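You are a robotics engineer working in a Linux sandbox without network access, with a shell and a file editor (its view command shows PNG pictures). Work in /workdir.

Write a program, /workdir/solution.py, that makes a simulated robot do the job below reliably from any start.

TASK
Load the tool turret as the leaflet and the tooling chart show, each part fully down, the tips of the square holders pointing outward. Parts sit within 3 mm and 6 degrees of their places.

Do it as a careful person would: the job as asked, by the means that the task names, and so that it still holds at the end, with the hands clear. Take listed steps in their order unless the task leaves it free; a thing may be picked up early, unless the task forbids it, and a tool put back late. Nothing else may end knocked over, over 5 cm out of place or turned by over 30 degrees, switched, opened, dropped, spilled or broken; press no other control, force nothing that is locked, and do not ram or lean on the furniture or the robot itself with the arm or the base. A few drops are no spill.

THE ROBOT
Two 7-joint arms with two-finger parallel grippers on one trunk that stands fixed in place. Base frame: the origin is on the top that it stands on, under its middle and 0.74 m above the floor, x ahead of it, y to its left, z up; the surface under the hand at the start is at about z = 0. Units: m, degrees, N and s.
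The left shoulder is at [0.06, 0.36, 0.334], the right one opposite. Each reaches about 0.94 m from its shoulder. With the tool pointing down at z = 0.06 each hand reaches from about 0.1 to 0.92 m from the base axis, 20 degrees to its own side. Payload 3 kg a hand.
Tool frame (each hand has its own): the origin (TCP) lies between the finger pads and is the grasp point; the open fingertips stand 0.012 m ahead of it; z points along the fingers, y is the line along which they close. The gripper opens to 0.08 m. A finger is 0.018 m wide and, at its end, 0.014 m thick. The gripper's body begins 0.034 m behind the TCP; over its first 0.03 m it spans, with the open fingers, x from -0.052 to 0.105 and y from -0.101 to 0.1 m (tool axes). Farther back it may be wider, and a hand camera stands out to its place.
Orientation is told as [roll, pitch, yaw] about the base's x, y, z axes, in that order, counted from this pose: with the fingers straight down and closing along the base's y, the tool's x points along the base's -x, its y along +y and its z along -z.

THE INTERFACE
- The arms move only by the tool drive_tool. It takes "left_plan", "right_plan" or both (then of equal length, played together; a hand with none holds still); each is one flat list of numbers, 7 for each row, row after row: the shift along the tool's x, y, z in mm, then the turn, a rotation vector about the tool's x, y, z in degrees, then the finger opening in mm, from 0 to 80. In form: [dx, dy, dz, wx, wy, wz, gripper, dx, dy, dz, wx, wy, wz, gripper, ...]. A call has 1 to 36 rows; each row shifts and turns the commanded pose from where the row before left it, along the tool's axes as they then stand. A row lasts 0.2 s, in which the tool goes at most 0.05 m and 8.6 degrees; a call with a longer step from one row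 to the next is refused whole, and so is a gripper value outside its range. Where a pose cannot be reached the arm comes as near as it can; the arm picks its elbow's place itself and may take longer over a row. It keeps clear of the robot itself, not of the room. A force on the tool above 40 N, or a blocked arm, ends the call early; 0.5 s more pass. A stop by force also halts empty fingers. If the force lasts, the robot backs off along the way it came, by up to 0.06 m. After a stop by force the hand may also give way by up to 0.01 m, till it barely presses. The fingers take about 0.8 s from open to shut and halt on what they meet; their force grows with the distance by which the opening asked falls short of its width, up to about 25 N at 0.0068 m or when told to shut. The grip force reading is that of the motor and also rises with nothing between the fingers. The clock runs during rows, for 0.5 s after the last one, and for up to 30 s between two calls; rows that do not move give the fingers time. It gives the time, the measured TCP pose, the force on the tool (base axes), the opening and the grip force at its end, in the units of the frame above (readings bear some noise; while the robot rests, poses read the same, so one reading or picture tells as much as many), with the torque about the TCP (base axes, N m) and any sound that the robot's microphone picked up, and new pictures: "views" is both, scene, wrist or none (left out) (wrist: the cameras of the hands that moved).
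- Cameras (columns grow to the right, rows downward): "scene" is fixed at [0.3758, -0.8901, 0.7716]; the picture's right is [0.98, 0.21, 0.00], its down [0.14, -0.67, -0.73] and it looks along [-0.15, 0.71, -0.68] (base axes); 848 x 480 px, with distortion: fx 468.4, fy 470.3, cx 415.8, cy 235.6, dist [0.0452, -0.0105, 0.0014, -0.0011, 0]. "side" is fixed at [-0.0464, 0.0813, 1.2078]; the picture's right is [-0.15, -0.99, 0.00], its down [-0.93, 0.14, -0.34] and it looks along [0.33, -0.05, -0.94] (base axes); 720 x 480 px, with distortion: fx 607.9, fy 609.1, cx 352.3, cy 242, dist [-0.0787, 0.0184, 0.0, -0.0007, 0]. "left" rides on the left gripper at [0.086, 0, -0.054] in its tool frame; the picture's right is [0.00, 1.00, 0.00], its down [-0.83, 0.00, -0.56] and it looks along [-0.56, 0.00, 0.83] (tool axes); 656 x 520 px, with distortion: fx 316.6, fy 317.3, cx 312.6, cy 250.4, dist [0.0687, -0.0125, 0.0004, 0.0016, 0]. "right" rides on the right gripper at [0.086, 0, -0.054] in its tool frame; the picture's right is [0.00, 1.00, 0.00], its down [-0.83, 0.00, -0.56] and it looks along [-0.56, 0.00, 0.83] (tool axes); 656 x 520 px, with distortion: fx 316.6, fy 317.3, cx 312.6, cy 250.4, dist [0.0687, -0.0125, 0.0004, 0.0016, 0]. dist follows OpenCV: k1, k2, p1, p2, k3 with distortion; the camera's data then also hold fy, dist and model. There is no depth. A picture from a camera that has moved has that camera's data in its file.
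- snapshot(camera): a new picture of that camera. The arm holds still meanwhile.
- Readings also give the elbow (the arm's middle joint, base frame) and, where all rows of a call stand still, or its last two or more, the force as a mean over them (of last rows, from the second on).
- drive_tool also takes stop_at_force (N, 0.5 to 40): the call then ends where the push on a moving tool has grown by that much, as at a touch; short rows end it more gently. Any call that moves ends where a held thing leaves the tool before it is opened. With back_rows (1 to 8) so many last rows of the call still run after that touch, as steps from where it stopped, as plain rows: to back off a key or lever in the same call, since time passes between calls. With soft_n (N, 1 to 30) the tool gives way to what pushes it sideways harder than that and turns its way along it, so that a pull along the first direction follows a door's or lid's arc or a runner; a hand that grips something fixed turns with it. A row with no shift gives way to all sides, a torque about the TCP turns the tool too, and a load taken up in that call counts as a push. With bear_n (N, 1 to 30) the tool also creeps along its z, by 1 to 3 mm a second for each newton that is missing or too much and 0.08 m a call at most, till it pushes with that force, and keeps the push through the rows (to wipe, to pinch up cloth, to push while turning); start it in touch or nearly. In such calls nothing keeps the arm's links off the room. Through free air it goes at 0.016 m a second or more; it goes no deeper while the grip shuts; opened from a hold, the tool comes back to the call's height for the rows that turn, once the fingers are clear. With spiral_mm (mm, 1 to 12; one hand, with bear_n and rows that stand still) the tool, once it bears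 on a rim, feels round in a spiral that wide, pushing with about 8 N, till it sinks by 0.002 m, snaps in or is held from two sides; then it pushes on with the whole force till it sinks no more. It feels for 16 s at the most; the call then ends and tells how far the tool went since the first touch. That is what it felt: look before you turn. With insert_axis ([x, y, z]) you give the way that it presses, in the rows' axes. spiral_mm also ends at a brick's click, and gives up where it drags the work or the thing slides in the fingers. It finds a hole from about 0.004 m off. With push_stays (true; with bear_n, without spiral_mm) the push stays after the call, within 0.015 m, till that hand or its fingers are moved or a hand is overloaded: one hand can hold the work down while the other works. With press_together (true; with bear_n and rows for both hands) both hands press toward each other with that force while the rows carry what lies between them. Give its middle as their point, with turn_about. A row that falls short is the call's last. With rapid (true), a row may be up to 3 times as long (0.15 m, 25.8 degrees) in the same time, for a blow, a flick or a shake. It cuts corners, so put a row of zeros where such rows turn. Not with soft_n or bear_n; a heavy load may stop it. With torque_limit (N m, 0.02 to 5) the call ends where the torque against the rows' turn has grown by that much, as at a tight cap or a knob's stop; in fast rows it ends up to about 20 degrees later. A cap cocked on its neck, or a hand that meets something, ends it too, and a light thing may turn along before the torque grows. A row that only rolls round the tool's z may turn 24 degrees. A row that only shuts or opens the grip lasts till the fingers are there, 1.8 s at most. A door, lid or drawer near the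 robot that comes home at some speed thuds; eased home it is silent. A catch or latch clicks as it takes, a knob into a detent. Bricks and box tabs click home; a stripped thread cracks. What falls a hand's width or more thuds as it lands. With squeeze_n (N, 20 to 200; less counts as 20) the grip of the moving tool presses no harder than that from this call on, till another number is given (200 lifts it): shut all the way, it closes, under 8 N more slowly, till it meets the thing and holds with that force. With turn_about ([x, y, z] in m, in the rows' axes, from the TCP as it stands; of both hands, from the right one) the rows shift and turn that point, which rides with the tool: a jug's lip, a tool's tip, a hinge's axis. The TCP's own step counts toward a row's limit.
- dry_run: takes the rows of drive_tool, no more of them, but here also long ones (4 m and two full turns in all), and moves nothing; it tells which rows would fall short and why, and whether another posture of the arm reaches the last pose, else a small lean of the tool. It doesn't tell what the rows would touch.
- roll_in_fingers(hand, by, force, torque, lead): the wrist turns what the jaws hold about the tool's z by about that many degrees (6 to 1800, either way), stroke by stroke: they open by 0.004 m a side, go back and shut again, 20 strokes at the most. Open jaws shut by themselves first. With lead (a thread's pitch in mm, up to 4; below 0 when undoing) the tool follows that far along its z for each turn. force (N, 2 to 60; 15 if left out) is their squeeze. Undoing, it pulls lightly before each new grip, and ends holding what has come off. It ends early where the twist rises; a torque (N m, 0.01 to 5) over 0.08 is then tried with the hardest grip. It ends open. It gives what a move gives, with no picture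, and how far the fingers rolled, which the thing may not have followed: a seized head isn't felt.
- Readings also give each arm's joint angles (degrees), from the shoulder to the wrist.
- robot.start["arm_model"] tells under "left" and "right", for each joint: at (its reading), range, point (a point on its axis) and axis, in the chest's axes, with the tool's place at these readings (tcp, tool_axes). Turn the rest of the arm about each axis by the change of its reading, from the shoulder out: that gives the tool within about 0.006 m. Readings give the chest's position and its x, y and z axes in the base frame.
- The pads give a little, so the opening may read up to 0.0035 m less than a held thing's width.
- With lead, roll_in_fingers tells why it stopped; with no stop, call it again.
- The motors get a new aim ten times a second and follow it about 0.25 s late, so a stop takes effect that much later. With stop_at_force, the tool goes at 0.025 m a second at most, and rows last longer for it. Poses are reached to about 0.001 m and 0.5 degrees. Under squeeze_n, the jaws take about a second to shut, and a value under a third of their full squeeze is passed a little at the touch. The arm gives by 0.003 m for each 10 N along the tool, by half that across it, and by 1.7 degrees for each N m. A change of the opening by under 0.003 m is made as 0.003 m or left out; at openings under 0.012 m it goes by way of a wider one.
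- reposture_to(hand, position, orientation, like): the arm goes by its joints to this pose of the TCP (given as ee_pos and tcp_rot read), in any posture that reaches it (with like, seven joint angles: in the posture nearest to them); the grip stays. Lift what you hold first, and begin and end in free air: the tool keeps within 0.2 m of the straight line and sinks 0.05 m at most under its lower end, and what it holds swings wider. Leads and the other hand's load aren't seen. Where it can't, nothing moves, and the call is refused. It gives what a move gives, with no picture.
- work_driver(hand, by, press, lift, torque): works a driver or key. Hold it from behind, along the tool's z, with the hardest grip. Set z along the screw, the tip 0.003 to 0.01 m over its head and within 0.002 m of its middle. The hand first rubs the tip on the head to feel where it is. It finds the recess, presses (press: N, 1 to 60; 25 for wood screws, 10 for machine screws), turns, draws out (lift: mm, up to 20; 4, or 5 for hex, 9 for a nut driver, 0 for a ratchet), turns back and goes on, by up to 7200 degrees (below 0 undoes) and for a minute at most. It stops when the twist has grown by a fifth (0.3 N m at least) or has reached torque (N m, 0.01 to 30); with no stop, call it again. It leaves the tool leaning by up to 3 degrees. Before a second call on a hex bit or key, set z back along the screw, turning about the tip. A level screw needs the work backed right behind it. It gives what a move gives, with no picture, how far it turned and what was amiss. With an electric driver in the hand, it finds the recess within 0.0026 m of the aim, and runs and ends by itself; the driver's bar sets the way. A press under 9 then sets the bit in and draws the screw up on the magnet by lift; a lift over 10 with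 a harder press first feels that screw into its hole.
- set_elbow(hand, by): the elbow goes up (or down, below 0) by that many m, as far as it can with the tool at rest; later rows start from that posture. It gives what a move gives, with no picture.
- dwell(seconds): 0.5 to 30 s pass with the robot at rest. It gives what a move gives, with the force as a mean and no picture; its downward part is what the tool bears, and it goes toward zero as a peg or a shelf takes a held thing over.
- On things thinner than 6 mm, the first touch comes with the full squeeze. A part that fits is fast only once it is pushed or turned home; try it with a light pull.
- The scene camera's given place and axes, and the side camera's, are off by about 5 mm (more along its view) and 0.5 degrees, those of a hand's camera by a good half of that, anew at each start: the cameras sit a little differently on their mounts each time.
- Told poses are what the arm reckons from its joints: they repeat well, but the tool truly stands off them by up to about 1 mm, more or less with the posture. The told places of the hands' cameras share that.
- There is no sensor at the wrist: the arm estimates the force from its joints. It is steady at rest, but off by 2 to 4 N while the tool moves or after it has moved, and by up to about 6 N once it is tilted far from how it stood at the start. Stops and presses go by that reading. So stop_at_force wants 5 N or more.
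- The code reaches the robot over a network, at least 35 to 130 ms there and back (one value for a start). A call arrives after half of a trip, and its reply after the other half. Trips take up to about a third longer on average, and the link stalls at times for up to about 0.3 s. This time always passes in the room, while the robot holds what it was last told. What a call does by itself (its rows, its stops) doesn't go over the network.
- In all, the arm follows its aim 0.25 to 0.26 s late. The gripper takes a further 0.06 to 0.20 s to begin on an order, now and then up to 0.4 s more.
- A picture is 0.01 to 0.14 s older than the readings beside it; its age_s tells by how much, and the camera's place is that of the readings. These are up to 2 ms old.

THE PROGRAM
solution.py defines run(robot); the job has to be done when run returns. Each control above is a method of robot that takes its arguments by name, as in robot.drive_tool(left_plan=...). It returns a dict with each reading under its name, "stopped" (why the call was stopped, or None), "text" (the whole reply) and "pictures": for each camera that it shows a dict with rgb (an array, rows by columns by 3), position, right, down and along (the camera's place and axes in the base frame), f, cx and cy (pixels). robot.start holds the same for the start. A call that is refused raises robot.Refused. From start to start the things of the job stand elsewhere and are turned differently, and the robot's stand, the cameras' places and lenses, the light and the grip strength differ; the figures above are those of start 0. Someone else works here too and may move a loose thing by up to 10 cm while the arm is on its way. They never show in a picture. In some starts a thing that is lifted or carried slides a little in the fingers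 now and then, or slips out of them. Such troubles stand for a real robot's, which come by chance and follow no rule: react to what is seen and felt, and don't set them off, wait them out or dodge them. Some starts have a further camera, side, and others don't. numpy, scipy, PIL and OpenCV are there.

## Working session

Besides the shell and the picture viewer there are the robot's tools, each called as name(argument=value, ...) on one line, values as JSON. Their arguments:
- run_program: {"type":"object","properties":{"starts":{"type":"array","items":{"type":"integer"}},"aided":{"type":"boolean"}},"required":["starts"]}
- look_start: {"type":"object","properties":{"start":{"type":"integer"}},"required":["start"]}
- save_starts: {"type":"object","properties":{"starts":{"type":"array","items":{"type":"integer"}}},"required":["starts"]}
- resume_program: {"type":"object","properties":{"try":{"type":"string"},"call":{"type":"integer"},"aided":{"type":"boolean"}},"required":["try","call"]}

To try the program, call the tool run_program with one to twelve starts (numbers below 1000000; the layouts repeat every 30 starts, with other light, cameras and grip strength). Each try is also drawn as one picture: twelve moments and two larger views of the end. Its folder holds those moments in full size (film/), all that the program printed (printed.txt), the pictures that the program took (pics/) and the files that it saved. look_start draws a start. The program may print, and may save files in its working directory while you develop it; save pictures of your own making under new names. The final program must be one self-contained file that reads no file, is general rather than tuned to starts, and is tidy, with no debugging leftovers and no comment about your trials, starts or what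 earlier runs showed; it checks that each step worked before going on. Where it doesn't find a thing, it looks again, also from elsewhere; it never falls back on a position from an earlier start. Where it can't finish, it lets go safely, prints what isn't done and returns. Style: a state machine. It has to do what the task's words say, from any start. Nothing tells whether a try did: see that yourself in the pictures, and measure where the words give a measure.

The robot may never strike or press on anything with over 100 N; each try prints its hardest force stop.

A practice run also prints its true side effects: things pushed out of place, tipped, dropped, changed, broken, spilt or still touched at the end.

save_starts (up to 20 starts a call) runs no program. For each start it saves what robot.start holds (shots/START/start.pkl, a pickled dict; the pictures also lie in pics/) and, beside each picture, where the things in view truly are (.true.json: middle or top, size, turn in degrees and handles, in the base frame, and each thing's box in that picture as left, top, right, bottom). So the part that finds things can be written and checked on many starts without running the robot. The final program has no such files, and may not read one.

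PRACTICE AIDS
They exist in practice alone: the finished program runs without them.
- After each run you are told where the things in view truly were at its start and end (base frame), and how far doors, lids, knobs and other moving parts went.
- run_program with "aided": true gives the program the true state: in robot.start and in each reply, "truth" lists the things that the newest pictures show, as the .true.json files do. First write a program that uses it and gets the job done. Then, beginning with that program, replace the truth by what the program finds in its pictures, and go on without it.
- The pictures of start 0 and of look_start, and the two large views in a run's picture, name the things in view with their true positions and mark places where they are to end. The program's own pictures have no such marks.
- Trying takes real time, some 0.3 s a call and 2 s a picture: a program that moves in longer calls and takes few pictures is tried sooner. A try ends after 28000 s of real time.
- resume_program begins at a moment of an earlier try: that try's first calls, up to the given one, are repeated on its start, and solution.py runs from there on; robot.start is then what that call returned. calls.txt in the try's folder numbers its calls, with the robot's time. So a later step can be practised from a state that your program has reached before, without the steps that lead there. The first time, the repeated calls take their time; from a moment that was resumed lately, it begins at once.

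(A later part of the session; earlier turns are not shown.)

View /workdir/view/a.png

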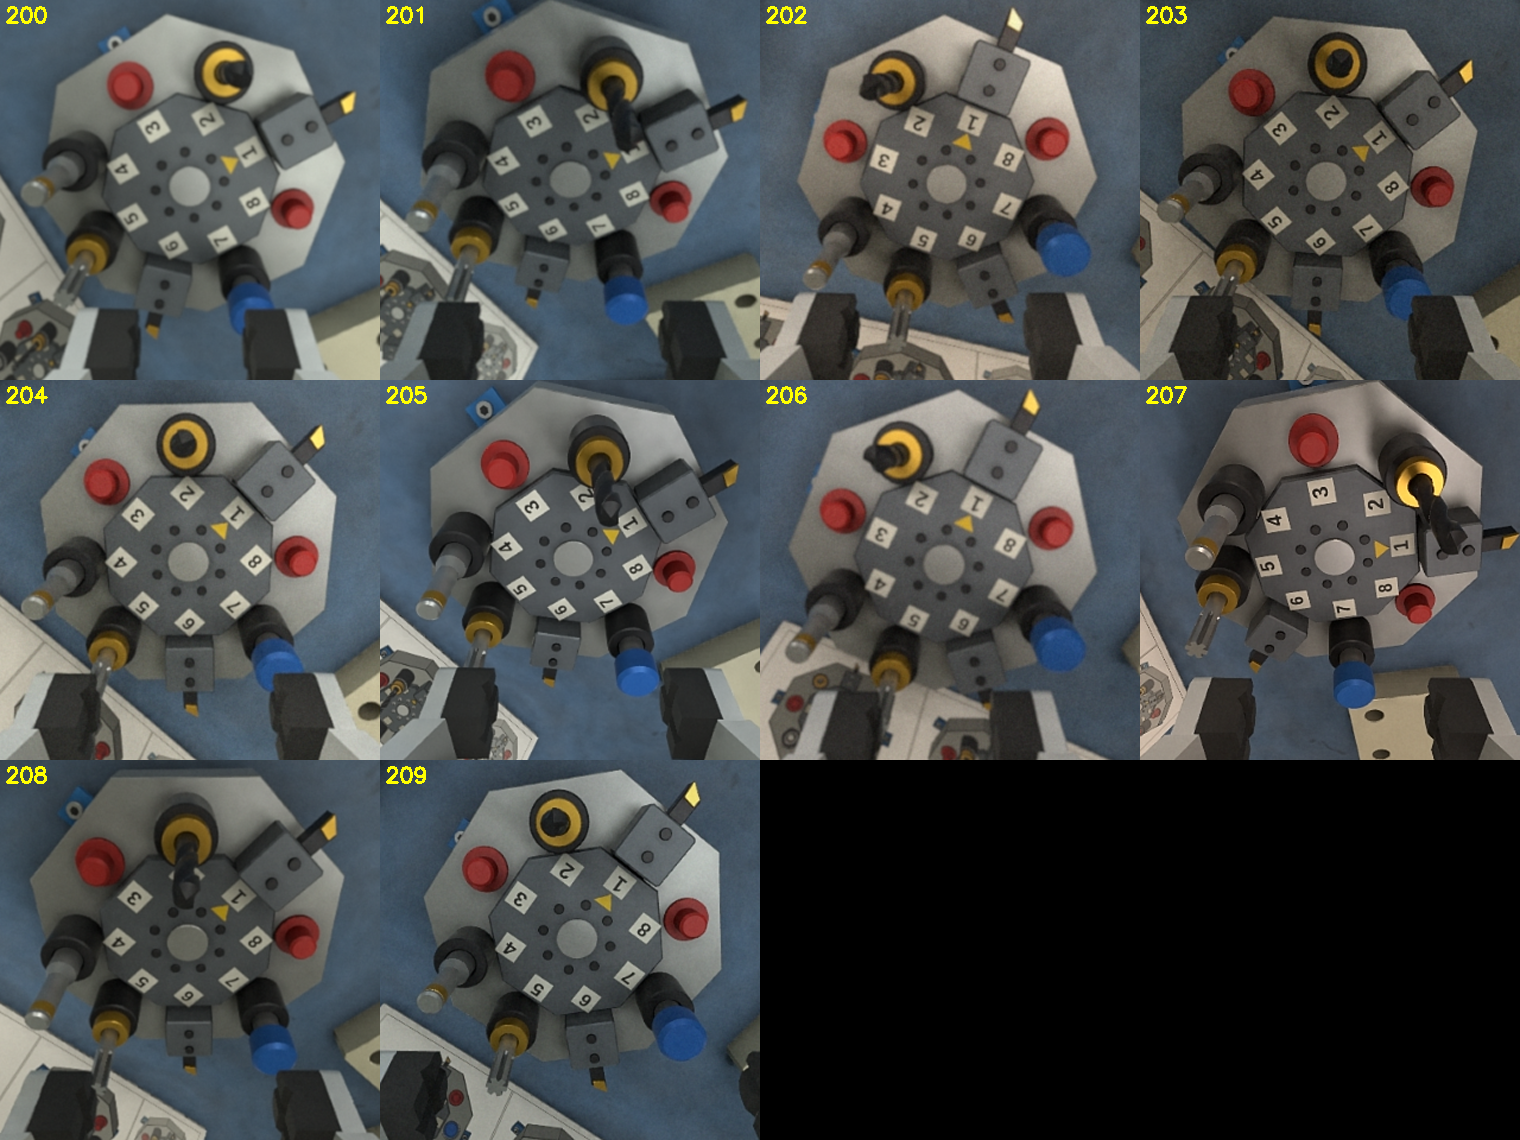

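run_program(starts=[210,211,212,213,214,215,216,217,218,219])

```text
start 210: the program ran to its end; ended at 712 s after 430 calls; force stops 0; side effects: none; picture: runs/027_start210/film.png
truly, at the start (base frame, m): round tool holder middle [0.475, 0.374, 0.034], turned 93.0 degrees; round tool holder middle [0.187, 0.09, 0.034], turned -27.0 degrees; round tool holder middle [0.339, -0.485, 0.034], turned -4.0 degrees; round tool holder middle [0.463, -0.157, 0.034], turned -68.0 degrees; square tool holder middle [0.155, 0.21, 0.033], turned -62.0 degrees; square tool holder middle [0.295, -0.329, 0.033], turned -10.0 degrees; blanking stopper middle [0.386, 0.254, 0.022], turned 129.0 degrees; blanking stopper middle [0.122, -0.16, 0.022], turned -76.0 degrees; reducing sleeve middle [0.419, 0.176, 0.019], turned 107.0 degrees; reducing sleeve middle [0.067, -0.235, 0.019], turned -113.0 degrees; twist drill middle [0.279, 0.426, 0.062], turned -74.0 degrees; reamer middle [0.315, -0.4, 0.049], turned -90.0 degrees; boring bar middle [0.332, 0.441, 0.05], turned -74.0 degrees; stock stop middle [0.217, -0.474, 0.034], turned 35.0 degrees; leaflet middle [0.609, 0.12, 0.133], turned -84.0 degrees; tooling chart middle [0.644, -0.378, 0.133], turned -88.0 degrees
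truly, at the end (base frame, m): round tool holder middle [0.279, -0.061, 0.058], turned -20.0 degrees; round tool holder middle [0.426, 0.0, 0.058], turned -14.0 degrees; round tool holder middle [0.34, 0.086, 0.058], turned -160.0 degrees; round tool holder middle [0.401, -0.06, 0.058], turned -13.0 degrees; square tool holder middle [0.409, 0.069, 0.057], turned 44.0 degrees; square tool holder middle [0.242, 0.0, 0.057], turned -180.0 degrees; blanking stopper middle [0.34, -0.086, 0.058], turned 52.0 degrees; blanking stopper middle [0.279, 0.061, 0.058], turned -147.0 degrees; reducing sleeve middle [0.28, -0.061, 0.085], turned 93.0 degrees; reducing sleeve middle [0.425, 0.0, 0.085], turned -157.0 degrees; twist drill middle [0.28, -0.061, 0.122], turned -140.0 degrees; reamer middle [0.425, 0.0, 0.109], turned -122.0 degrees; boring bar middle [0.401, -0.06, 0.11], turned -71.0 degrees; stock stop middle [0.34, 0.085, 0.098], turned 142.0 degrees
carry: the right arm was stopped (stopped (right hand): the held thing left the tool; the commanded pose is now the measured one)
The turret is loaded.

start 211: the program ran to its end; ended at 1202 s after 695 calls; force stops 0; side effects: none; picture: runs/027_start211/film.png
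truly, at the start (base frame, m): round tool holder middle [0.438, 0.209, 0.034], turned -131.0 degrees; round tool holder middle [0.189, 0.139, 0.034], turned 34.0 degrees; round tool holder middle [0.273, -0.136, 0.034], turned 54.0 degrees; round tool holder middle [0.474, -0.103, 0.034], turned -155.0 degrees; square tool holder middle [0.192, 0.262, 0.033], turned -68.0 degrees; square tool holder middle [0.132, -0.05, 0.033], turned -26.0 degrees; blanking stopper middle [0.343, 0.49, 0.022], turned -117.0 degrees; blanking stopper middle [0.163, 0.026, 0.022], turned 116.0 degrees; reducing sleeve middle [0.272, 0.174, 0.019], turned -74.0 degrees; reducing sleeve middle [0.109, -0.181, 0.019], turned -173.0 degrees; twist drill middle [0.281, 0.407, 0.062], turned -92.0 degrees; reamer middle [0.302, -0.412, 0.049], turned -92.0 degrees; boring bar middle [0.336, 0.405, 0.05], turned -92.0 degrees; stock stop middle [0.478, -0.17, 0.034], turned 8.0 degrees; leaflet middle [0.637, 0.026, 0.133], turned -84.0 degrees; tool stand middle [0.281, 0.407, 0.016], turned -92.0 degrees
truly, at the end (base frame, m): round tool holder middle [0.4, -0.061, 0.058], turned -132.0 degrees; round tool holder middle [0.426, 0.0, 0.058], turned -47.0 degrees; round tool holder middle [0.34, 0.086, 0.058], turned 94.0 degrees; round tool holder middle [0.279, -0.061, 0.058], turned 127.0 degrees; square tool holder middle [0.242, 0.0, 0.057], turned 180.0 degrees; square tool holder middle [0.41, 0.069, 0.057], turned 45.0 degrees; blanking stopper middle [0.279, 0.061, 0.058], turned 167.0 degrees; blanking stopper middle [0.34, -0.086, 0.058], turned 27.0 degrees; reducing sleeve middle [0.279, -0.061, 0.085], turned 143.0 degrees; reducing sleeve middle [0.425, 0.0, 0.085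], turned -178.0 degrees; twist drill middle [0.279, -0.061, 0.122], turned 20.0 degrees; reamer middle [0.425, 0.0, 0.109], turned -123.0 degrees; boring bar middle [0.4, -0.061, 0.11], turned -142.0 degrees; stock stop middle [0.34, 0.086, 0.098], turned 84.0 degrees
grip: a square holder is not where it was
carry: the left arm was stopped (stopped (left hand): the held thing left the tool; the commanded pose is now the measured one)
lift: the sleeve slipped out
lift: the sleeve slipped out
The turret is loaded.

start 212: the program ran to its end; ended at 835 s after 479 calls; force stops 0; side effects: none; picture: runs/027_start212/film.png
truly, at the start (base frame, m): round tool holder middle [0.467, 0.168, 0.034], turned -80.0 degrees; round tool holder middle [0.225, -0.036, 0.034], turned -98.0 degrees; round tool holder middle [0.241, -0.349, 0.034], turned -98.0 degrees; round tool holder middle [0.436, -0.378, 0.034], turned 69.0 degrees; square tool holder middle [0.182, -0.21, 0.033], turned -7.0 degrees; square tool holder middle [0.129, -0.489, 0.033], turned 80.0 degrees; blanking stopper middle [0.431, 0.101, 0.022], turned -39.0 degrees; blanking stopper middle [0.41, -0.45, 0.022], turned -103.0 degrees; reducing sleeve middle [0.408, 0.16, 0.019], turned 163.0 degrees; reducing sleeve middle [0.169, -0.583, 0.019], turned 143.0 degrees; twist drill middle [0.273, 0.207, 0.062], turned -92.0 degrees; reamer middle [0.318, -0.622, 0.049], turned -102.0 degrees; boring bar middle [0.328, 0.205, 0.05], turned -92.0 degrees; stock stop middle [0.33, -0.368, 0.034], turned 111.0 degrees; leaflet middle [0.595, -0.124, 0.133], turned -90.0 degrees; tooling chart middle [0.632, -0.6, 0.133], turned -91.0 degrees
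truly, at the end (base frame, m): round tool holder middle [0.401, -0.261, 0.058], turned -62.0 degrees; round tool holder middle [0.34, -0.114, 0.058], turned -156.0 degrees; round tool holder middle [0.426, -0.2, 0.058], turned -151.0 degrees; round tool holder middle [0.28, -0.261, 0.058], turned 50.0 degrees; square tool holder middle [0.242, -0.2, 0.057], turned 180.0 degrees; square tool holder middle [0.41, -0.131, 0.057], turned 45.0 degrees; blanking stopper middle [0.34, -0.286, 0.058], turned 23.0 degrees; blanking stopper middle [0.279, -0.139, 0.058], turned 62.0 degrees; reducing sleeve middle [0.28, -0.261, 0.085], turned 81.0 degrees; reducing sleeve middle [0.425, -0.2, 0.085], turned 157.0 degrees; twist drill middle [0.28, -0.261, 0.122], turned -40.0 degrees; reamer middle [0.425, -0.2, 0.109], turned -29.0 degrees; boring bar middle [0.4, -0.261, 0.11], turned -63.0 degrees; stock stop middle [0.34, -0.114, 0.098], turned -146.0 degrees; tool stand middle [0.318, -0.621, 0.016], turned -102.0 degrees
lift: the boring bar slipped out
The turret is loaded.

start 213: the program ran to its end; ended at 867 s after 488 calls; force stops 0; side effects: none; picture: runs/027_start213/film.png
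truly, at the start (base frame, m): round tool holder middle [0.111, 0.163, 0.034], turned 104.0 degrees; round tool holder middle [0.163, 0.063, 0.034], turned -106.0 degrees; round tool holder middle [0.13, -0.452, 0.034], turned 92.0 degrees; round tool holder middle [0.457, -0.545, 0.034], turned 59.0 degrees; square tool holder middle [0.542, 0.189, 0.033], turned -134.0 degrees; square tool holder middle [0.174, -0.168, 0.033], turned 155.0 degrees; blanking stopper middle [0.206, 0.072, 0.022], turned -26.0 degrees; blanking stopper middle [0.421, -0.413, 0.022], turned 102.0 degrees; reducing sleeve middle [0.454, 0.198, 0.019], turned -85.0 degrees; reducing sleeve middle [0.407, -0.252, 0.019], turned 110.0 degrees; twist drill middle [0.368, 0.321, 0.062], turned -94.0 degrees; reamer middle [0.334, -0.51, 0.049], turned -90.0 degrees; boring bar middle [0.423, 0.317, 0.05], turned -94.0 degrees; stock stop middle [0.166, -0.27, 0.014], turned -48.0 degrees; tooling chart middle [0.628, -0.552, 0.133], turned -78.0 degrees; leaflet middle [0.622, -0.08, 0.133], turned -93.0 degrees
truly, at the end (base frame, m): round tool holder middle [0.279, -0.161, 0.058], turned -177.0 degrees; round tool holder middle [0.401, -0.161, 0.058], turned -164.0 degrees; round tool holder middle [0.34, -0.014, 0.058], turned -113.0 degrees; round tool holder middle [0.426, -0.1, 0.058], turned -150.0 degrees; square tool holder middle [0.242, -0.1, 0.057], turned 180.0 degrees; square tool holder middle [0.41, -0.031, 0.057], turned 45.0 degrees; blanking stopper middle [0.279, -0.039, 0.058], turned 8.0 degrees; blanking stopper middle [0.34, -0.186, 0.058], turned -156.0 degrees; reducing sleeve middle [0.279, -0.16, 0.085], turned -151.0 degrees; reducing sleeve middle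 [0.425, -0.1, 0.085], turned 154.0 degrees; twist drill middle [0.279, -0.16, 0.122], turned -52.0 degrees; reamer middle [0.425, -0.1, 0.109], turned -58.0 degrees; boring bar middle [0.4, -0.161, 0.11], turned -72.0 degrees; stock stop middle [0.34, -0.014, 0.098], turned 93.0 degrees
The turret is loaded.

start 214: the program ran to its end; ended at 864 s after 508 calls; force stops 0; side effects: none; picture: runs/027_start214/film.png
truly, at the start (base frame, m): round tool holder middle [0.194, 0.14, 0.034], turned -76.0 degrees; round tool holder middle [0.556, 0.282, 0.034], turned -115.0 degrees; round tool holder middle [0.12, -0.217, 0.034], turned 74.0 degrees; round tool holder middle [0.205, -0.066, 0.034], turned -19.0 degrees; square tool holder middle [0.242, 0.47, 0.033], turned -67.0 degrees; square tool holder middle [0.13, -0.073, 0.033], turned 173.0 degrees; blanking stopper middle [0.438, 0.391, 0.022], turned 75.0 degrees; blanking stopper middle [0.288, -0.492, 0.022], turned 87.0 degrees; reducing sleeve middle [0.213, 0.382, 0.02], turned -18.0 degrees; reducing sleeve middle [0.388, -0.483, 0.019], turned 135.0 degrees; twist drill middle [0.307, 0.39, 0.062], turned -90.0 degrees; reamer middle [0.325, -0.398, 0.049], turned -89.0 degrees; boring bar middle [0.362, 0.39, 0.05], turned -90.0 degrees; stock stop middle [0.237, -0.129, 0.034], turned -174.0 degrees; leaflet middle [0.625, 0.003, 0.133], turned -91.0 degrees; holder stand middle [0.295, 0.275, 0.019], turned -90.0 degrees
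truly, at the end (base frame, m): round tool holder middle [0.401, -0.061, 0.058], turned -32.0 degrees; round tool holder middle [0.34, 0.086, 0.058], turned -154.0 degrees; round tool holder middle [0.279, -0.061, 0.058], turned 78.0 degrees; round tool holder middle [0.426, 0.0, 0.058], turned -54.0 degrees; square tool holder middle [0.41, 0.069, 0.057], turned 45.0 degrees; square tool holder middle [0.242, 0.0, 0.057], turned 180.0 degrees; blanking stopper middle [0.34, -0.086, 0.058], turned -60.0 degrees; blanking stopper middle [0.279, 0.061, 0.058], turned -107.0 degrees; reducing sleeve middle [0.426, 0.0, 0.085], turned 11.0 degrees; reducing sleeve middle [0.279, -0.06, 0.085], turned -137.0 degrees; twist drill middle [0.279, -0.06, 0.122], turned 19.0 degrees; reamer middle [0.426, 0.0, 0.109], turned -89.0 degrees; boring bar middle [0.4, -0.061, 0.11], turned -86.0 degrees; stock stop middle [0.339, 0.086, 0.098], turned -10.0 degrees
grip: a round holder is not where it was
align: the sleeve slipped out
The turret is loaded.

start 215: the program ran to its end; ended at 689 s after 397 calls; force stops 0; side effects: none; picture: runs/027_start215/film.png
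truly, at the start (base frame, m): round tool holder middle [0.135, 0.598, 0.034], turned -51.0 degrees; round tool holder middle [0.129, 0.045, 0.034], turned 176.0 degrees; round tool holder middle [0.395, -0.178, 0.034], turned -53.0 degrees; round tool holder middle [0.432, -0.072, 0.034], turned -13.0 degrees; square tool holder middle [0.105, 0.177, 0.033], turned -69.0 degrees; square tool holder middle [0.193, -0.035, 0.033], turned -81.0 degrees; blanking stopper middle [0.3, 0.26, 0.022], turned -90.0 degrees; blanking stopper middle [0.132, -0.199, 0.022], turned -148.0 degrees; reducing sleeve middle [0.399, 0.472, 0.019], turned -3.0 degrees; reducing sleeve middle [0.116, -0.064, 0.019], turned 85.0 degrees; twist drill middle [0.264, 0.5, 0.062], turned -102.0 degrees; reamer middle [0.37, -0.317, 0.049], turned -107.0 degrees; boring bar middle [0.318, 0.488, 0.05], turned -102.0 degrees; stock stop middle [0.08, -0.134, 0.034], turned -49.0 degrees; leaflet middle [0.59, 0.209, 0.133], turned -97.0 degrees; tool stand middle [0.264, 0.5, 0.016], turned -102.0 degrees
truly, at the end (base frame, m): round tool holder middle [0.29, 0.186, 0.058], turned -129.0 degrees; round tool holder middle [0.376, 0.1, 0.058], turned -172.0 degrees; round tool holder middle [0.229, 0.039, 0.058], turned -20.0 degrees; round tool holder middle [0.351, 0.039, 0.058], turned 105.0 degrees; square tool holder middle [0.191, 0.1, 0.057], turned 180.0 degrees; square tool holder middle [0.36, 0.17, 0.057], turned 45.0 degrees; blanking stopper middle [0.29, 0.014, 0.058], turned 96.0 degrees; blanking stopper middle [0.229, 0.161, 0.058], turned 131.0 degrees; reducing sleeve middle [0.229, 0.039, 0.085], turned -55.0 degrees; reducing sleeve middle [0.376, 0.1, 0.085],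 turned 56.0 degrees; twist drill middle [0.229, 0.039, 0.122], turned 153.0 degrees; reamer middle [0.376, 0.1, 0.109], turned 179.0 degrees; boring bar middle [0.351, 0.039, 0.11], turned -111.0 degrees; stock stop middle [0.29, 0.185, 0.098], turned -55.0 degrees
The turret is loaded.

start 216: the program ran to its end; ended at 623 s after 392 calls; force stops 0; side effects: none; picture: runs/027_start216/film.png
truly, at the start (base frame, m): round tool holder middle [0.2, 0.269, 0.034], turned 20.0 degrees; round tool holder middle [0.453, 0.464, 0.034], turned 83.0 degrees; round tool holder middle [0.452, -0.014, 0.034], turned -118.0 degrees; round tool holder middle [0.106, 0.187, 0.034], turned -156.0 degrees; square tool holder middle [0.099, 0.539, 0.033], turned 65.0 degrees; square tool holder middle [0.075, 0.103, 0.033], turned 58.0 degrees; blanking stopper middle [0.452, 0.314, 0.022], turned -161.0 degrees; blanking stopper middle [0.438, -0.119, 0.022], turned 135.0 degrees; reducing sleeve middle [0.469, 0.581, 0.019], turned 29.0 degrees; reducing sleeve middle [0.191, -0.051, 0.019], turned -145.0 degrees; twist drill middle [0.313, 0.63, 0.062], turned -87.0 degrees; reamer middle [0.319, -0.19, 0.049], turned -90.0 degrees; boring bar middle [0.368, 0.633, 0.05], turned -87.0 degrees; stock stop middle [0.328, -0.283, 0.034], turned 57.0 degrees; holder stand middle [0.295, 0.475, 0.019], turned -90.0 degrees; tool stand middle [0.313, 0.63, 0.016], turned -87.0 degrees
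truly, at the end (base frame, m): round tool holder middle [0.34, 0.286, 0.058], turned -37.0 degrees; round tool holder middle [0.401, 0.14, 0.058], turned 39.0 degrees; round tool holder middle [0.279, 0.14, 0.058], turned -105.0 degrees; round tool holder middle [0.426, 0.2, 0.058], turned -118.0 degrees; square tool holder middle [0.409, 0.269, 0.057], turned 45.0 degrees; square tool holder middle [0.241, 0.2, 0.057], turned 180.0 degrees; blanking stopper middle [0.34, 0.114, 0.058], turned 82.0 degrees; blanking stopper middle [0.279, 0.261, 0.058], turned -127.0 degrees; reducing sleeve middle [0.426, 0.2, 0.085], turned -29.0 degrees; reducing sleeve middle [0.279, 0.14, 0.085], turned 158.0 degrees; twist drill middle [0.279, 0.14, 0.122], turned -168.0 degrees; reamer middle [0.426, 0.2, 0.109], turned -4.0 degrees; boring bar middle [0.4, 0.14, 0.11], turned -106.0 degrees; stock stop middle [0.339, 0.286, 0.098], turned -92.0 degrees; tool stand middle [0.313, 0.63, 0.016], turned -87.0 degrees
The turret is loaded.

start 217: the program ran to its end; ended at 721 s after 426 calls; force stops 0; side effects: none; picture: runs/027_start217/film.png
truly, at the start (base frame, m): round tool holder middle [0.38, 0.157, 0.034], turned 105.0 degrees; round tool holder middle [0.171, 0.248, 0.034], turned 0.0 degrees; round tool holder middle [0.476, -0.304, 0.034], turned 25.0 degrees; round tool holder middle [0.196, -0.149, 0.034], turned -144.0 degrees; square tool holder middle [0.277, 0.142, 0.033], turned -25.0 degrees; square tool holder middle [0.184, -0.248, 0.033], turned 31.0 degrees; blanking stopper middle [0.163, 0.054, 0.022], turned 173.0 degrees; blanking stopper middle [0.432, -0.276, 0.016], turned 122.0 degrees; reducing sleeve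 middle [0.502, 0.196, 0.019], turned -45.0 degrees; reducing sleeve middle [0.21, -0.03, 0.019], turned 37.0 degrees; twist drill middle [0.279, 0.405, 0.062], turned -84.0 degrees; reamer middle [0.4, -0.428, 0.049], turned -62.0 degrees; boring bar middle [0.334, 0.411, 0.05], turned -84.0 degrees; stock stop middle [0.205, -0.341, 0.034], turned 105.0 degrees; leaflet middle [0.657, 0.01, 0.133], turned -87.0 degrees; tool stand middle [0.279, 0.405, 0.016], turned -84.0 degrees
truly, at the end (base frame, m): round tool holder middle [0.401, -0.061, 0.058], turned 106.0 degrees; round tool holder middle [0.426, 0.0, 0.058], turned 51.0 degrees; round tool holder middle [0.279, -0.06, 0.058], turned 58.0 degrees; round tool holder middle [0.34, 0.086, 0.058], turned -142.0 degrees; square tool holder middle [0.41, 0.07, 0.057], turned 45.0 degrees; square tool holder middle [0.242, 0.0, 0.057], turned 180.0 degrees; blanking stopper middle [0.34, -0.086, 0.058], turned 84.0 degrees; blanking stopper middle [0.28, 0.061, 0.058], turned 143.0 degrees; reducing sleeve middle [0.279, -0.06, 0.085], turned -92.0 degrees; reducing sleeve middle [0.425, 0.0, 0.085], turned -33.0 degrees; twist drill middle [0.279, -0.06, 0.122], turned 20.0 degrees; reamer middle [0.425, 0.0, 0.109], turned -12.0 degrees; boring bar middle [0.401, -0.061, 0.11], turned -56.0 degrees; stock stop middle [0.34, 0.087, 0.098], turned 39.0 degrees
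The turret is loaded.

start 218: the program ran to its end; ended at 703 s after 429 calls; force stops 0; side effects: none; picture: runs/027_start218/film.png
truly, at the start (base frame, m): round tool holder middle [0.113, 0.144, 0.034], turned -175.0 degrees; round tool holder middle [0.194, -0.088, 0.034], turned 104.0 degrees; round tool holder middle [0.409, -0.174, 0.034], turned -77.0 degrees; round tool holder middle [0.175, -0.181, 0.034], turned 35.0 degrees; square tool holder middle [0.433, 0.139, 0.033], turned 162.0 degrees; square tool holder middle [0.26, -0.129, 0.033], turned -69.0 degrees; blanking stopper middle [0.207, 0.144, 0.022], turned 36.0 degrees; blanking stopper middle [0.315, -0.473, 0.022], turned -159.0 degrees; reducing sleeve middle [0.492, 0.418, 0.019], turned 31.0 degrees; reducing sleeve middle [0.482, -0.328, 0.019], turned -50.0 degrees; twist drill middle [0.356, 0.418, 0.062], turned -94.0 degrees; reamer middle [0.344, -0.403, 0.049], turned -92.0 degrees; boring bar middle [0.411, 0.415, 0.05], turned -94.0 degrees; stock stop middle [0.472, -0.511, 0.034], turned -140.0 degrees; leaflet middle [0.628, 0.028, 0.133], turned -98.0 degrees; tool stand middle [0.356, 0.418, 0.016], turned -94.0 degrees
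truly, at the end (base frame, m): round tool holder middle [0.401, -0.061, 0.058], turned -148.0 degrees; round tool holder middle [0.426, 0.0, 0.058], turned 45.0 degrees; round tool holder middle [0.279, -0.061, 0.058], turned -136.0 degrees; round tool holder middle [0.34, 0.086, 0.058], turned 128.0 degrees; square tool holder middle [0.241, 0.0, 0.057], turned 180.0 degrees; square tool holder middle [0.41, 0.07, 0.057], turned 45.0 degrees; blanking stopper middle [0.279, 0.061, 0.058], turned 22.0 degrees; blanking stopper middle [0.34, -0.085, 0.058], turned -8.0 degrees; reducing sleeve middle [0.279, -0.06, 0.085], turned -10.0 degrees; reducing sleeve middle [0.425, 0.0, 0.085], turned -20.0 degrees; twist drill middle [0.279, -0.06, 0.122], turned -108.0 degrees; reamer middle [0.425, 0.0, 0.109], turned -121.0 degrees; boring bar middle [0.401, -0.061, 0.11], turned -65.0 degrees; stock stop middle [0.34, 0.086, 0.098], turned -66.0 degrees
carry: the left arm was stopped (stopped (left hand): the held thing left the tool; the commanded pose is now the measured one)
The turret is loaded.

start 219: the program ran to its end; ended at 770 s after 424 calls; force stops 0; side effects: none; picture: runs/027_start219/film.png
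truly, at the start (base frame, m): round tool holder middle [0.228, 0.18, 0.034], turned -80.0 degrees; round tool holder middle [0.104, 0.187, 0.034], turned -173.0 degrees; round tool holder middle [0.396, -0.16, 0.034], turned -21.0 degrees; round tool holder middle [0.441, -0.235, 0.034], turned 25.0 degrees; square tool holder middle [0.426, 0.234, 0.033], turned -52.0 degrees; square tool holder middle [0.125, -0.123, 0.033], turned -131.0 degrees; blanking stopper middle [0.21, 0.066, 0.022], turned -24.0 degrees; blanking stopper middle [0.467, -0.117, 0.022], turned 41.0 degrees; reducing sleeve middle [0.194, 0.386, 0.019], turned -42.0 degrees; reducing sleeve middle [0.486, -0.359, 0.019], turned -10.0 degrees; twist drill middle [0.409, 0.422, 0.062], turned -121.0 degrees; reamer middle [0.32, -0.402, 0.049], turned -75.0 degrees; boring bar middle [0.456, 0.394, 0.05], turned -121.0 degrees; stock stop middle [0.224, -0.156, 0.034], turned -29.0 degrees; tooling chart middle [0.639, -0.345, 0.133], turned -90.0 degrees; leaflet middle [0.617, 0.102, 0.133], turned -86.0 degrees
truly, at the end (base frame, m): round tool holder middle [0.228, 0.18, 0.034], turned -80.0 degrees; round tool holder middle [0.104, 0.187, 0.034], turned -173.0 degrees; round tool holder middle [0.396, -0.16, 0.034], turned -21.0 degrees; round tool holder middle [0.441, -0.235, 0.034], turned 25.0 degrees; square tool holder middle [0.434, 0.303, 0.033], turned 10.0 degrees; square tool holder middle [0.409, 0.069, 0.057], turned 45.0 degrees; blanking stopper middle [0.34, -0.086, 0.058], turned -67.0 degrees; blanking stopper middle [0.279, 0.061, 0.058], turned 4.0 degrees; reducing sleeve middle [0.194, 0.386, 0.019], turned -42.0 degrees; reducing sleeve middle [0.486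, -0.359, 0.019], turned -10.0 degrees; twist drill middle [0.409, 0.422, 0.062], turned -121.0 degrees; reamer middle [0.32, -0.402, 0.049], turned -75.0 degrees; boring bar middle [0.456, 0.394, 0.05], turned -121.0 degrees; stock stop middle [0.224, -0.156, 0.034], turned -29.0 degrees
approach: a square holder is not where it was
align: the square holder slipped out
Not done: square holder in station 1, round holder in station 2, round holder in station 4, round holder in station 5, round holder in station 7, sleeve in station 2, sleeve in station 5, stock stop in station 7, boring bar in station 4, reamer in station 5, twist drill in station 2
```

View /workdir/runs/027_start219/film.png

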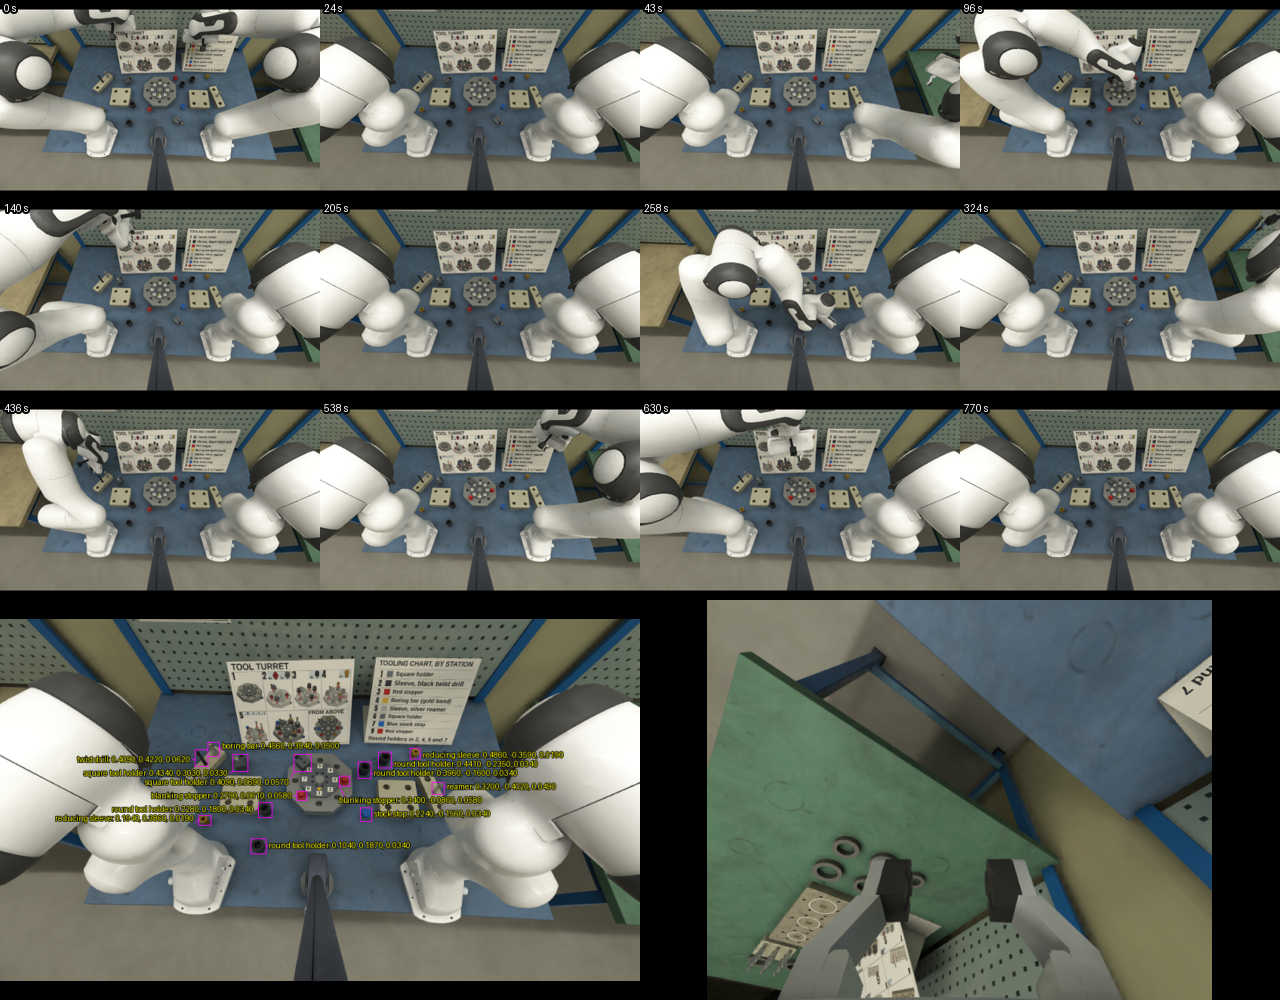

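```bash
cd /workdir; cut -c1-110 runs/027_start219/calls.txt | awk '{print}' | sed -n 55,190p | cut -c1-70 | awk '{printf "%s | ", $0} END {print ""}' | cut -c1-7000; cat dev/hook.py; cat dev/tr.py; cat dev/rv.py
```

```text
55 113.7 s reposture_to | 56 113.7 s snapshot | 57 115.9 s drive_tool | 58 117.8 s reposture_to | 59 117.8 s snapshot | 60 119.8 s reposture_to | 61 119.8 s snapshot | 62 121.7 s reposture_to | 63 121.8 s snapshot | 64 132.7 s reposture_to | 65 132.7 s snapshot | 66 135.3 s reposture_to | 67 135.4 s snapshot | 68 137.2 s reposture_to | 69 137.3 s snapshot | 70 140.3 s reposture_to | 71 140.3 s snapshot | 72 142.0 s reposture_to | 73 143.5 s reposture_to | 74 143.5 s snapshot | 75 146.0 s reposture_to | 76 146.1 s snapshot | 77 147.6 s reposture_to | 78 147.7 s snapshot | 79 150.0 s reposture_to | 80 150.1 s snapshot | 81 152.8 s reposture_to | 82 155.6 s reposture_to | 83 157.6 s reposture_to | 84 157.6 s snapshot | 85 159.9 s reposture_to | 86 159.9 s snapshot | 87 162.9 s reposture_to | 88 162.9 s snapshot | 89 165.4 s reposture_to | 90 165.4 s snapshot | 91 167.6 s reposture_to | 92 167.6 s snapshot | 93 170.1 s reposture_to | 94 170.1 s snapshot | 95 171.8 s reposture_to | 96 171.9 s snapshot | 97 173.7 s reposture_to | 98 173.8 s snapshot | 99 205.2 s reposture_to | 100 208.6 s reposture_to | 101 208.6 s snapshot | 102 210.8 s reposture_to | 103 212.8 s reposture_to | 104 212.9 s snapshot | 105 214.7 s reposture_to | 106 214.7 s snapshot | 107 221.1 s reposture_to | 108 222.5 s reposture_to | 109 224.4 s reposture_to | 110 226.3 s reposture_to | 111 226.3 s snapshot | 112 228.1 s reposture_to | 113 228.2 s snapshot | 114 230.3 s reposture_to | 115 232.4 s reposture_to | 116 232.4 s snapshot | 117 243.3 s reposture_to | 118 245.4 s reposture_to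 | 119 246.1 s drive_tool | 120 248.6 s reposture_to | 121 250.9 s reposture_to | 122 252.9 s reposture_to | 123 253.0 s snapshot | 124 253.9 s drive_tool | 125 258.4 s drive_tool | 126 258.4 s snapshot | 127 259.4 s drive_tool | 128 261.1 s drive_tool | 129 262.7 s drive_tool | 130 262.8 s snapshot | 131 265.3 s reposture_to | 132 267.6 s reposture_to | 133 269.8 s reposture_to | 134 271.5 s drive_tool | 135 273.8 s reposture_to | 136 276.0 s reposture_to | 137 276.0 s snapshot | 138 278.9 s reposture_to | 139 279.0 s snapshot | 140 281.7 s reposture_to | 141 281.7 s snapshot | 142 287.1 s reposture_to | 143 289.1 s reposture_to | 144 289.2 s snapshot | 145 292.3 s reposture_to | 146 292.4 s snapshot | 147 294.8 s reposture_to | 148 294.8 s snapshot | 149 296.4 s reposture_to | 150 296.4 s snapshot | 151 298.1 s reposture_to | 152 298.1 s snapshot | 153 301.3 s reposture_to | 154 301.3 s snapshot | 155 303.7 s reposture_to | 156 303.7 s snapshot | 157 305.9 s reposture_to | 158 305.9 s snapshot | 159 307.6 s reposture_to | 160 311.1 s reposture_to | 161 313.8 s reposture_to | 162 313.8 s snapshot | 163 317.2 s reposture_to | 164 317.3 s snapshot | 165 318.9 s reposture_to | 166 318.9 s snapshot | 167 321.7 s reposture_to | 168 321.7 s snapshot | 169 323.6 s reposture_to | 170 323.7 s snapshot | 171 326.5 s reposture_to | 172 326.5 s snapshot | 173 328.9 s reposture_to | 174 328.9 s snapshot | 175 332.9 s reposture_to | 176 332.9 s snapshot | 177 364.0 s reposture_to | 178 366.4 s reposture_to | 179 366.4 s snapshot | 180 367.8 s reposture_to | 181 367.8 s snapshot | 182 370.2 s reposture_to | 183 372.5 s reposture_to | 184 372.5 s snapshot | 185 376.5 s reposture_to | 186 379.4 s reposture_to | 187 380.9 s reposture_to | 188 382.3 s reposture_to | 189 382.4 s snapshot |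 190 384.3 s reposture_to | 
"""Recorder proxy for development runs."""
import pickle, time, numpy as np
class Rec:
    def __init__(s,robot):
        s._r=robot; s.start=robot.start; s.Refused=robot.Refused; s.log=[('start',{},s._slim(robot.start),0,0)]; s.n=0; s.t0=time.time()
    def _slim(s,r):
        r=dict(r)
        if 'pictures' in r: r['pictures']={c:{k:v for k,v in p.items() if k!='rgb'} for c,p in r['pictures'].items()}
        return r
    def __getattr__(s,name):
        f=getattr(s._r,name)
        def call(**kw):
            t=time.time()
            try: r=f(**kw)
            except s.Refused as e:
                s.log.append((name,kw,str(e),t-s.t0,time.time()-t)); raise
            s.log.append((name,kw,s._slim(r),t-s.t0,time.time()-t)); return r
        return call
    def save(s): pickle.dump(s.log,open('rec.pkl','wb'))

TR=[];REC=[None]
def slim(x):
    n=type(x).__name__
    if n=='Thing': return (x.kind.name,x.pose.copy())
    if n=='Verdict': return np.array(x,float)
    if n=='Scene': return dict(things=[slim(t) for t in x.things],bench=None if x.bench is None else x.bench.kind.vertices)
    if n=='View': return dict(arm=x.arm.name,mount=x.arm.mount.copy(),white=x.arm.white,load=slim(x.arm.load))
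    if n=='Plan': return dict(cost=x.cost,arm=x.arm.name,part=slim(x.part),width=x.width,tool=x.pick.tool,hover=x.pick.hover,goal=x.goal,job=x.job and x.job[1])
    if isinstance(x,np.ndarray): return x.copy()
    return x
def trace(*a):
    TR.append((len(REC[0].log)-1,time.process_time(),*map(slim,a)))
"""Print the trace of a run, with the truth beside it.  tr.py RUN [from to] [-g]"""
import sys,pickle,numpy as np,glob
from scipy.spatial.transform import Rotation as R
np.set_printoptions(precision=2,suppress=True,linewidth=200)
TN={'round holder':'round tool holder','square holder':'square tool holder','red stopper':'blanking stopper','sleeve':'reducing sleeve'}
MID={'round holder':(0,0,.034),'square holder':(.012,0,.0325),'red stopper':(0,0,.022),'sleeve':(0,0,.019),'stock stop':(0,0,.034),'twist drill':(0,0,.058),'reamer':(0,0,.045),'boring bar':(0,0,.046),'holder stand':(0,0,.019),'tool stand':(0,0,.016)}
def path(run): return glob.glob(f'/workdir/runs/{run}')[0]
def load(run):
    p=path(run);return pickle.load(open(p+'/rec.pkl','rb')),pickle.load(open(p+'/trace.pkl','rb'))
def mid(th): return (th[1]@np.r_[MID[th[0]],1])[:3]
def tilt(P): return np.degrees(np.arccos(np.clip(P[2,2],-1,1)))
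def vs(L,i,th):
    j=i
    while j>0 and L[j][0]!='snapshot': j-=1
    T=[t for t in (L[j][2].get('truth') or []) if t['name']==TN.get(th[0],th[0])]
    if not T: return None
    t=min(T,key=lambda t:np.linalg.norm(mid(th)-t['centre']));return (mid(th)-t['centre'])*1000,t['tilt']
def err(L,i,th):
    v=vs(L,i,th)
    return '' if v is None else f'err{np.round(v[0],1)} tilt {tilt(th[1]):.1f}/{v[1]}'
if __name__=='__main__':
    a=[x for x in sys.argv[1:] if x[0]!='-'];L,T=load(a[0]);lo,hi=(int(a[1]),int(a[2])) if len(a)>2 else (0,1e9)
    last=lo
    for i,cpu,tag,*x in T:
        if not lo<=i<=hi: continue
        for k in range(last+1,i+1):
            r=L[k][2]
            if isinstance(r,str): 'found no way' in r or print(k,'REFUSED',L[k][0],r[:150])
            elif r.get('stopped'): ('changed by as much' in r['stopped'] or 'it sank' in r['stopped']) or print(k,'STOP',r['stopped'][:90])
        last=i
        if tag=='state':
            if x[0] in('REVIEW','INSPECT','LET_GO','DROPPED','GIVEUP','NUDGE') or '-s' in sys.argv: print(i,f'--{x[0]} cpu {cpu:.0f} real {L[i][3]:.0f}')
        elif tag=='trouble': print(i,'!! TROUBLE',x[1] if x[0] in('Trouble','NoWay') else x[2][-900:])
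        elif tag=='plan':
            p=x[0];print(i,'== PLAN',p and f"{p['part'][0]} {np.round(mid(p['part'])*1000)} tilt {tilt(p['part'][1]):.0f} {p['arm']} lean {180-tilt(p['tool']):.0f} cost {p['cost']:.1f} job {p['job']} q {np.round(np.degrees(p['hover'])).astype(int)}")
        elif tag=='confirm' and ('-c' in sys.argv or x[1][2]<0.6 or x[1][3]<0.33): print(i,'confirm',x[0][0],x[1][1:],'moved',np.round((x[0][1]-x[2])[:3,3]*1000,1),err(L,i,x[0]))
        elif tag=='measure' and '-q' not in sys.argv: print(i,'measure',x[1][1:],'d',np.round((mid(x[0])-mid((x[0][0],x[2])))*1000,1),'rot %.1f'%np.degrees(np.linalg.norm(R.from_matrix(x[0][1][:3,:3]@x[2][:3,:3].T).as_rotvec())),err(L,i,x[0]))
        elif tag=='register' and '-r' in sys.argv: print(i,'register',np.round(x[0]*1000,1),round(x[1],2))
        elif tag=='glance' and (x[1][2]<0.5 or '-g' in sys.argv): print(i,'glance',x[0][0],x[1][1:],err(L,i,x[0]))
        elif tag=='flange' and ('-q' not in sys.argv or abs(x[1]-0.0005)>0.0003): print(i,'flange %.2f'%(x[1]*1000),err(L,i,x[0]))
        elif tag=='grip' and '-q' not in sys.argv: print(i,'grip',x[1],x[2])
        elif tag in('lower','spiral') and ('-q' not in sys.argv or x[1]>0.0012): print(i,tag,'short %.1f'%(x[1]*1000),x[2],(x[0] or '')[31:50])
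        elif tag in('lead','socket','settle') and '-l' in sys.argv: print(i,tag,x[0][0],np.round(mid(x[0])*1000) if x[0][0] in MID else '',round(tilt(x[0][1])),*[v[1:] for v in x[1:]])
    print('calls',len(L),'cpu %.0f real %.0f'%(T[-1][1],L[-1][3]))
"""replay the reviews of runs: rv.py RUN... [call] [-v]"""
from lk import *
def reviews(r):
    out=[];cur=None
    for t in r.T:
        if t[2]=='state':
            cur=[] if t[3] in('REVIEW','INSPECT') else None
            if cur is not None: out.append((t[0],t[3],cur))
        elif t[2]=='snap' and cur is not None: cur.append(t[0])
    return [o for o in out if o[2]]
def views_of(r,snaps):
    vs=[]
    for i in snaps:
        v,sc,arm=r.look(i);vs.append(v)
        if i==snaps[0]: first=sc
    return vs,first
def compare(sc,views):
    T={}
    for v in views:
        for t in v.truth: T[(t['name'],tuple(np.round(t['centre'],2)))]=t
    names={v:k for k,v in TRM.TN.items()};out=[];used=set()
    for t in T.values():
        k=KINDS.get(names.get(t['name'],t['name']))
        if k not in PARTS: continue
        c=[p for p in sc.all(k)];p=min(c,key=lambda p:norm(TRM.mid((k.name,p.pose))-t['centre']),default=None)
        e=np.inf if p is None else norm(TRM.mid((k.name,p.pose))-t['centre'])
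        if e>0.03: out.append(f"MISSED {k.name} {t['centre']} tilt {t['tilt']}");continue
        used.add(p);d=min(abs(TRM.tilt(p.pose)-t['tilt']),abs(180-TRM.tilt(p.pose)-t['tilt']) if k is STOPPER else 999)
        if e>0.004 or d>6: out.append(f"OFF {k.name} {t['centre']} {e*1000:.0f}mm tilt {TRM.tilt(p.pose):.0f}/{t['tilt']}")
    for p in sc.all(*PARTS):
        if p not in used and any(v.shows(p,sc.things) for v in views): out.append(f'EXTRA {p.kind.name} {np.round(p.middle,3)} tilt {TRM.tilt(p.pose):.0f}')
    return out
if __name__=='__main__':
    a=[x for x in sys.argv[1:] if x[0]!='-'];calls=[int(x) for x in a if x.isdigit()]
    for run in [x for x in a if not x.isdigit()]:
        r=Run(run)
        for call,name,snaps in reviews(r):
            if calls and call not in calls: continue
            if len(snaps)>8 and '-a' not in sys.argv: snaps=snaps[:3]
            views,sc=views_of(r,snaps);old={p:p.pose for p in sc.things};TRACE.clear();t=time.time();sc.review(views)
            n=len({id(x[3]) for x in TRACE if x[0]=='reconsider'})
            ch=[f'{p.kind.name} {TRM.tilt(old[p]):.0f}->{TRM.tilt(p.pose):.0f}' for p in sc.all(*PARTS) if p in old and (abs(p.pose-old[p])[2]>[.05,.05,.05,.002]).any()]
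            print(run,call,name,len(snaps),f'{time.time()-t:.0f}s recons {n}',ch,compare(sc,views),flush=True)
            if '-v' in sys.argv:
                for x in TRACE:
                    if x[0] in('reconsider','lead','settle','confirm','socket'): print('    ',x[0],x[1].kind.name,np.round(x[1].middle*1000),f'{TRM.tilt(x[1].pose):.0f}',*[np.array(y[1:]) for y in x[2:] if isinstance(y,Verdict)])
```

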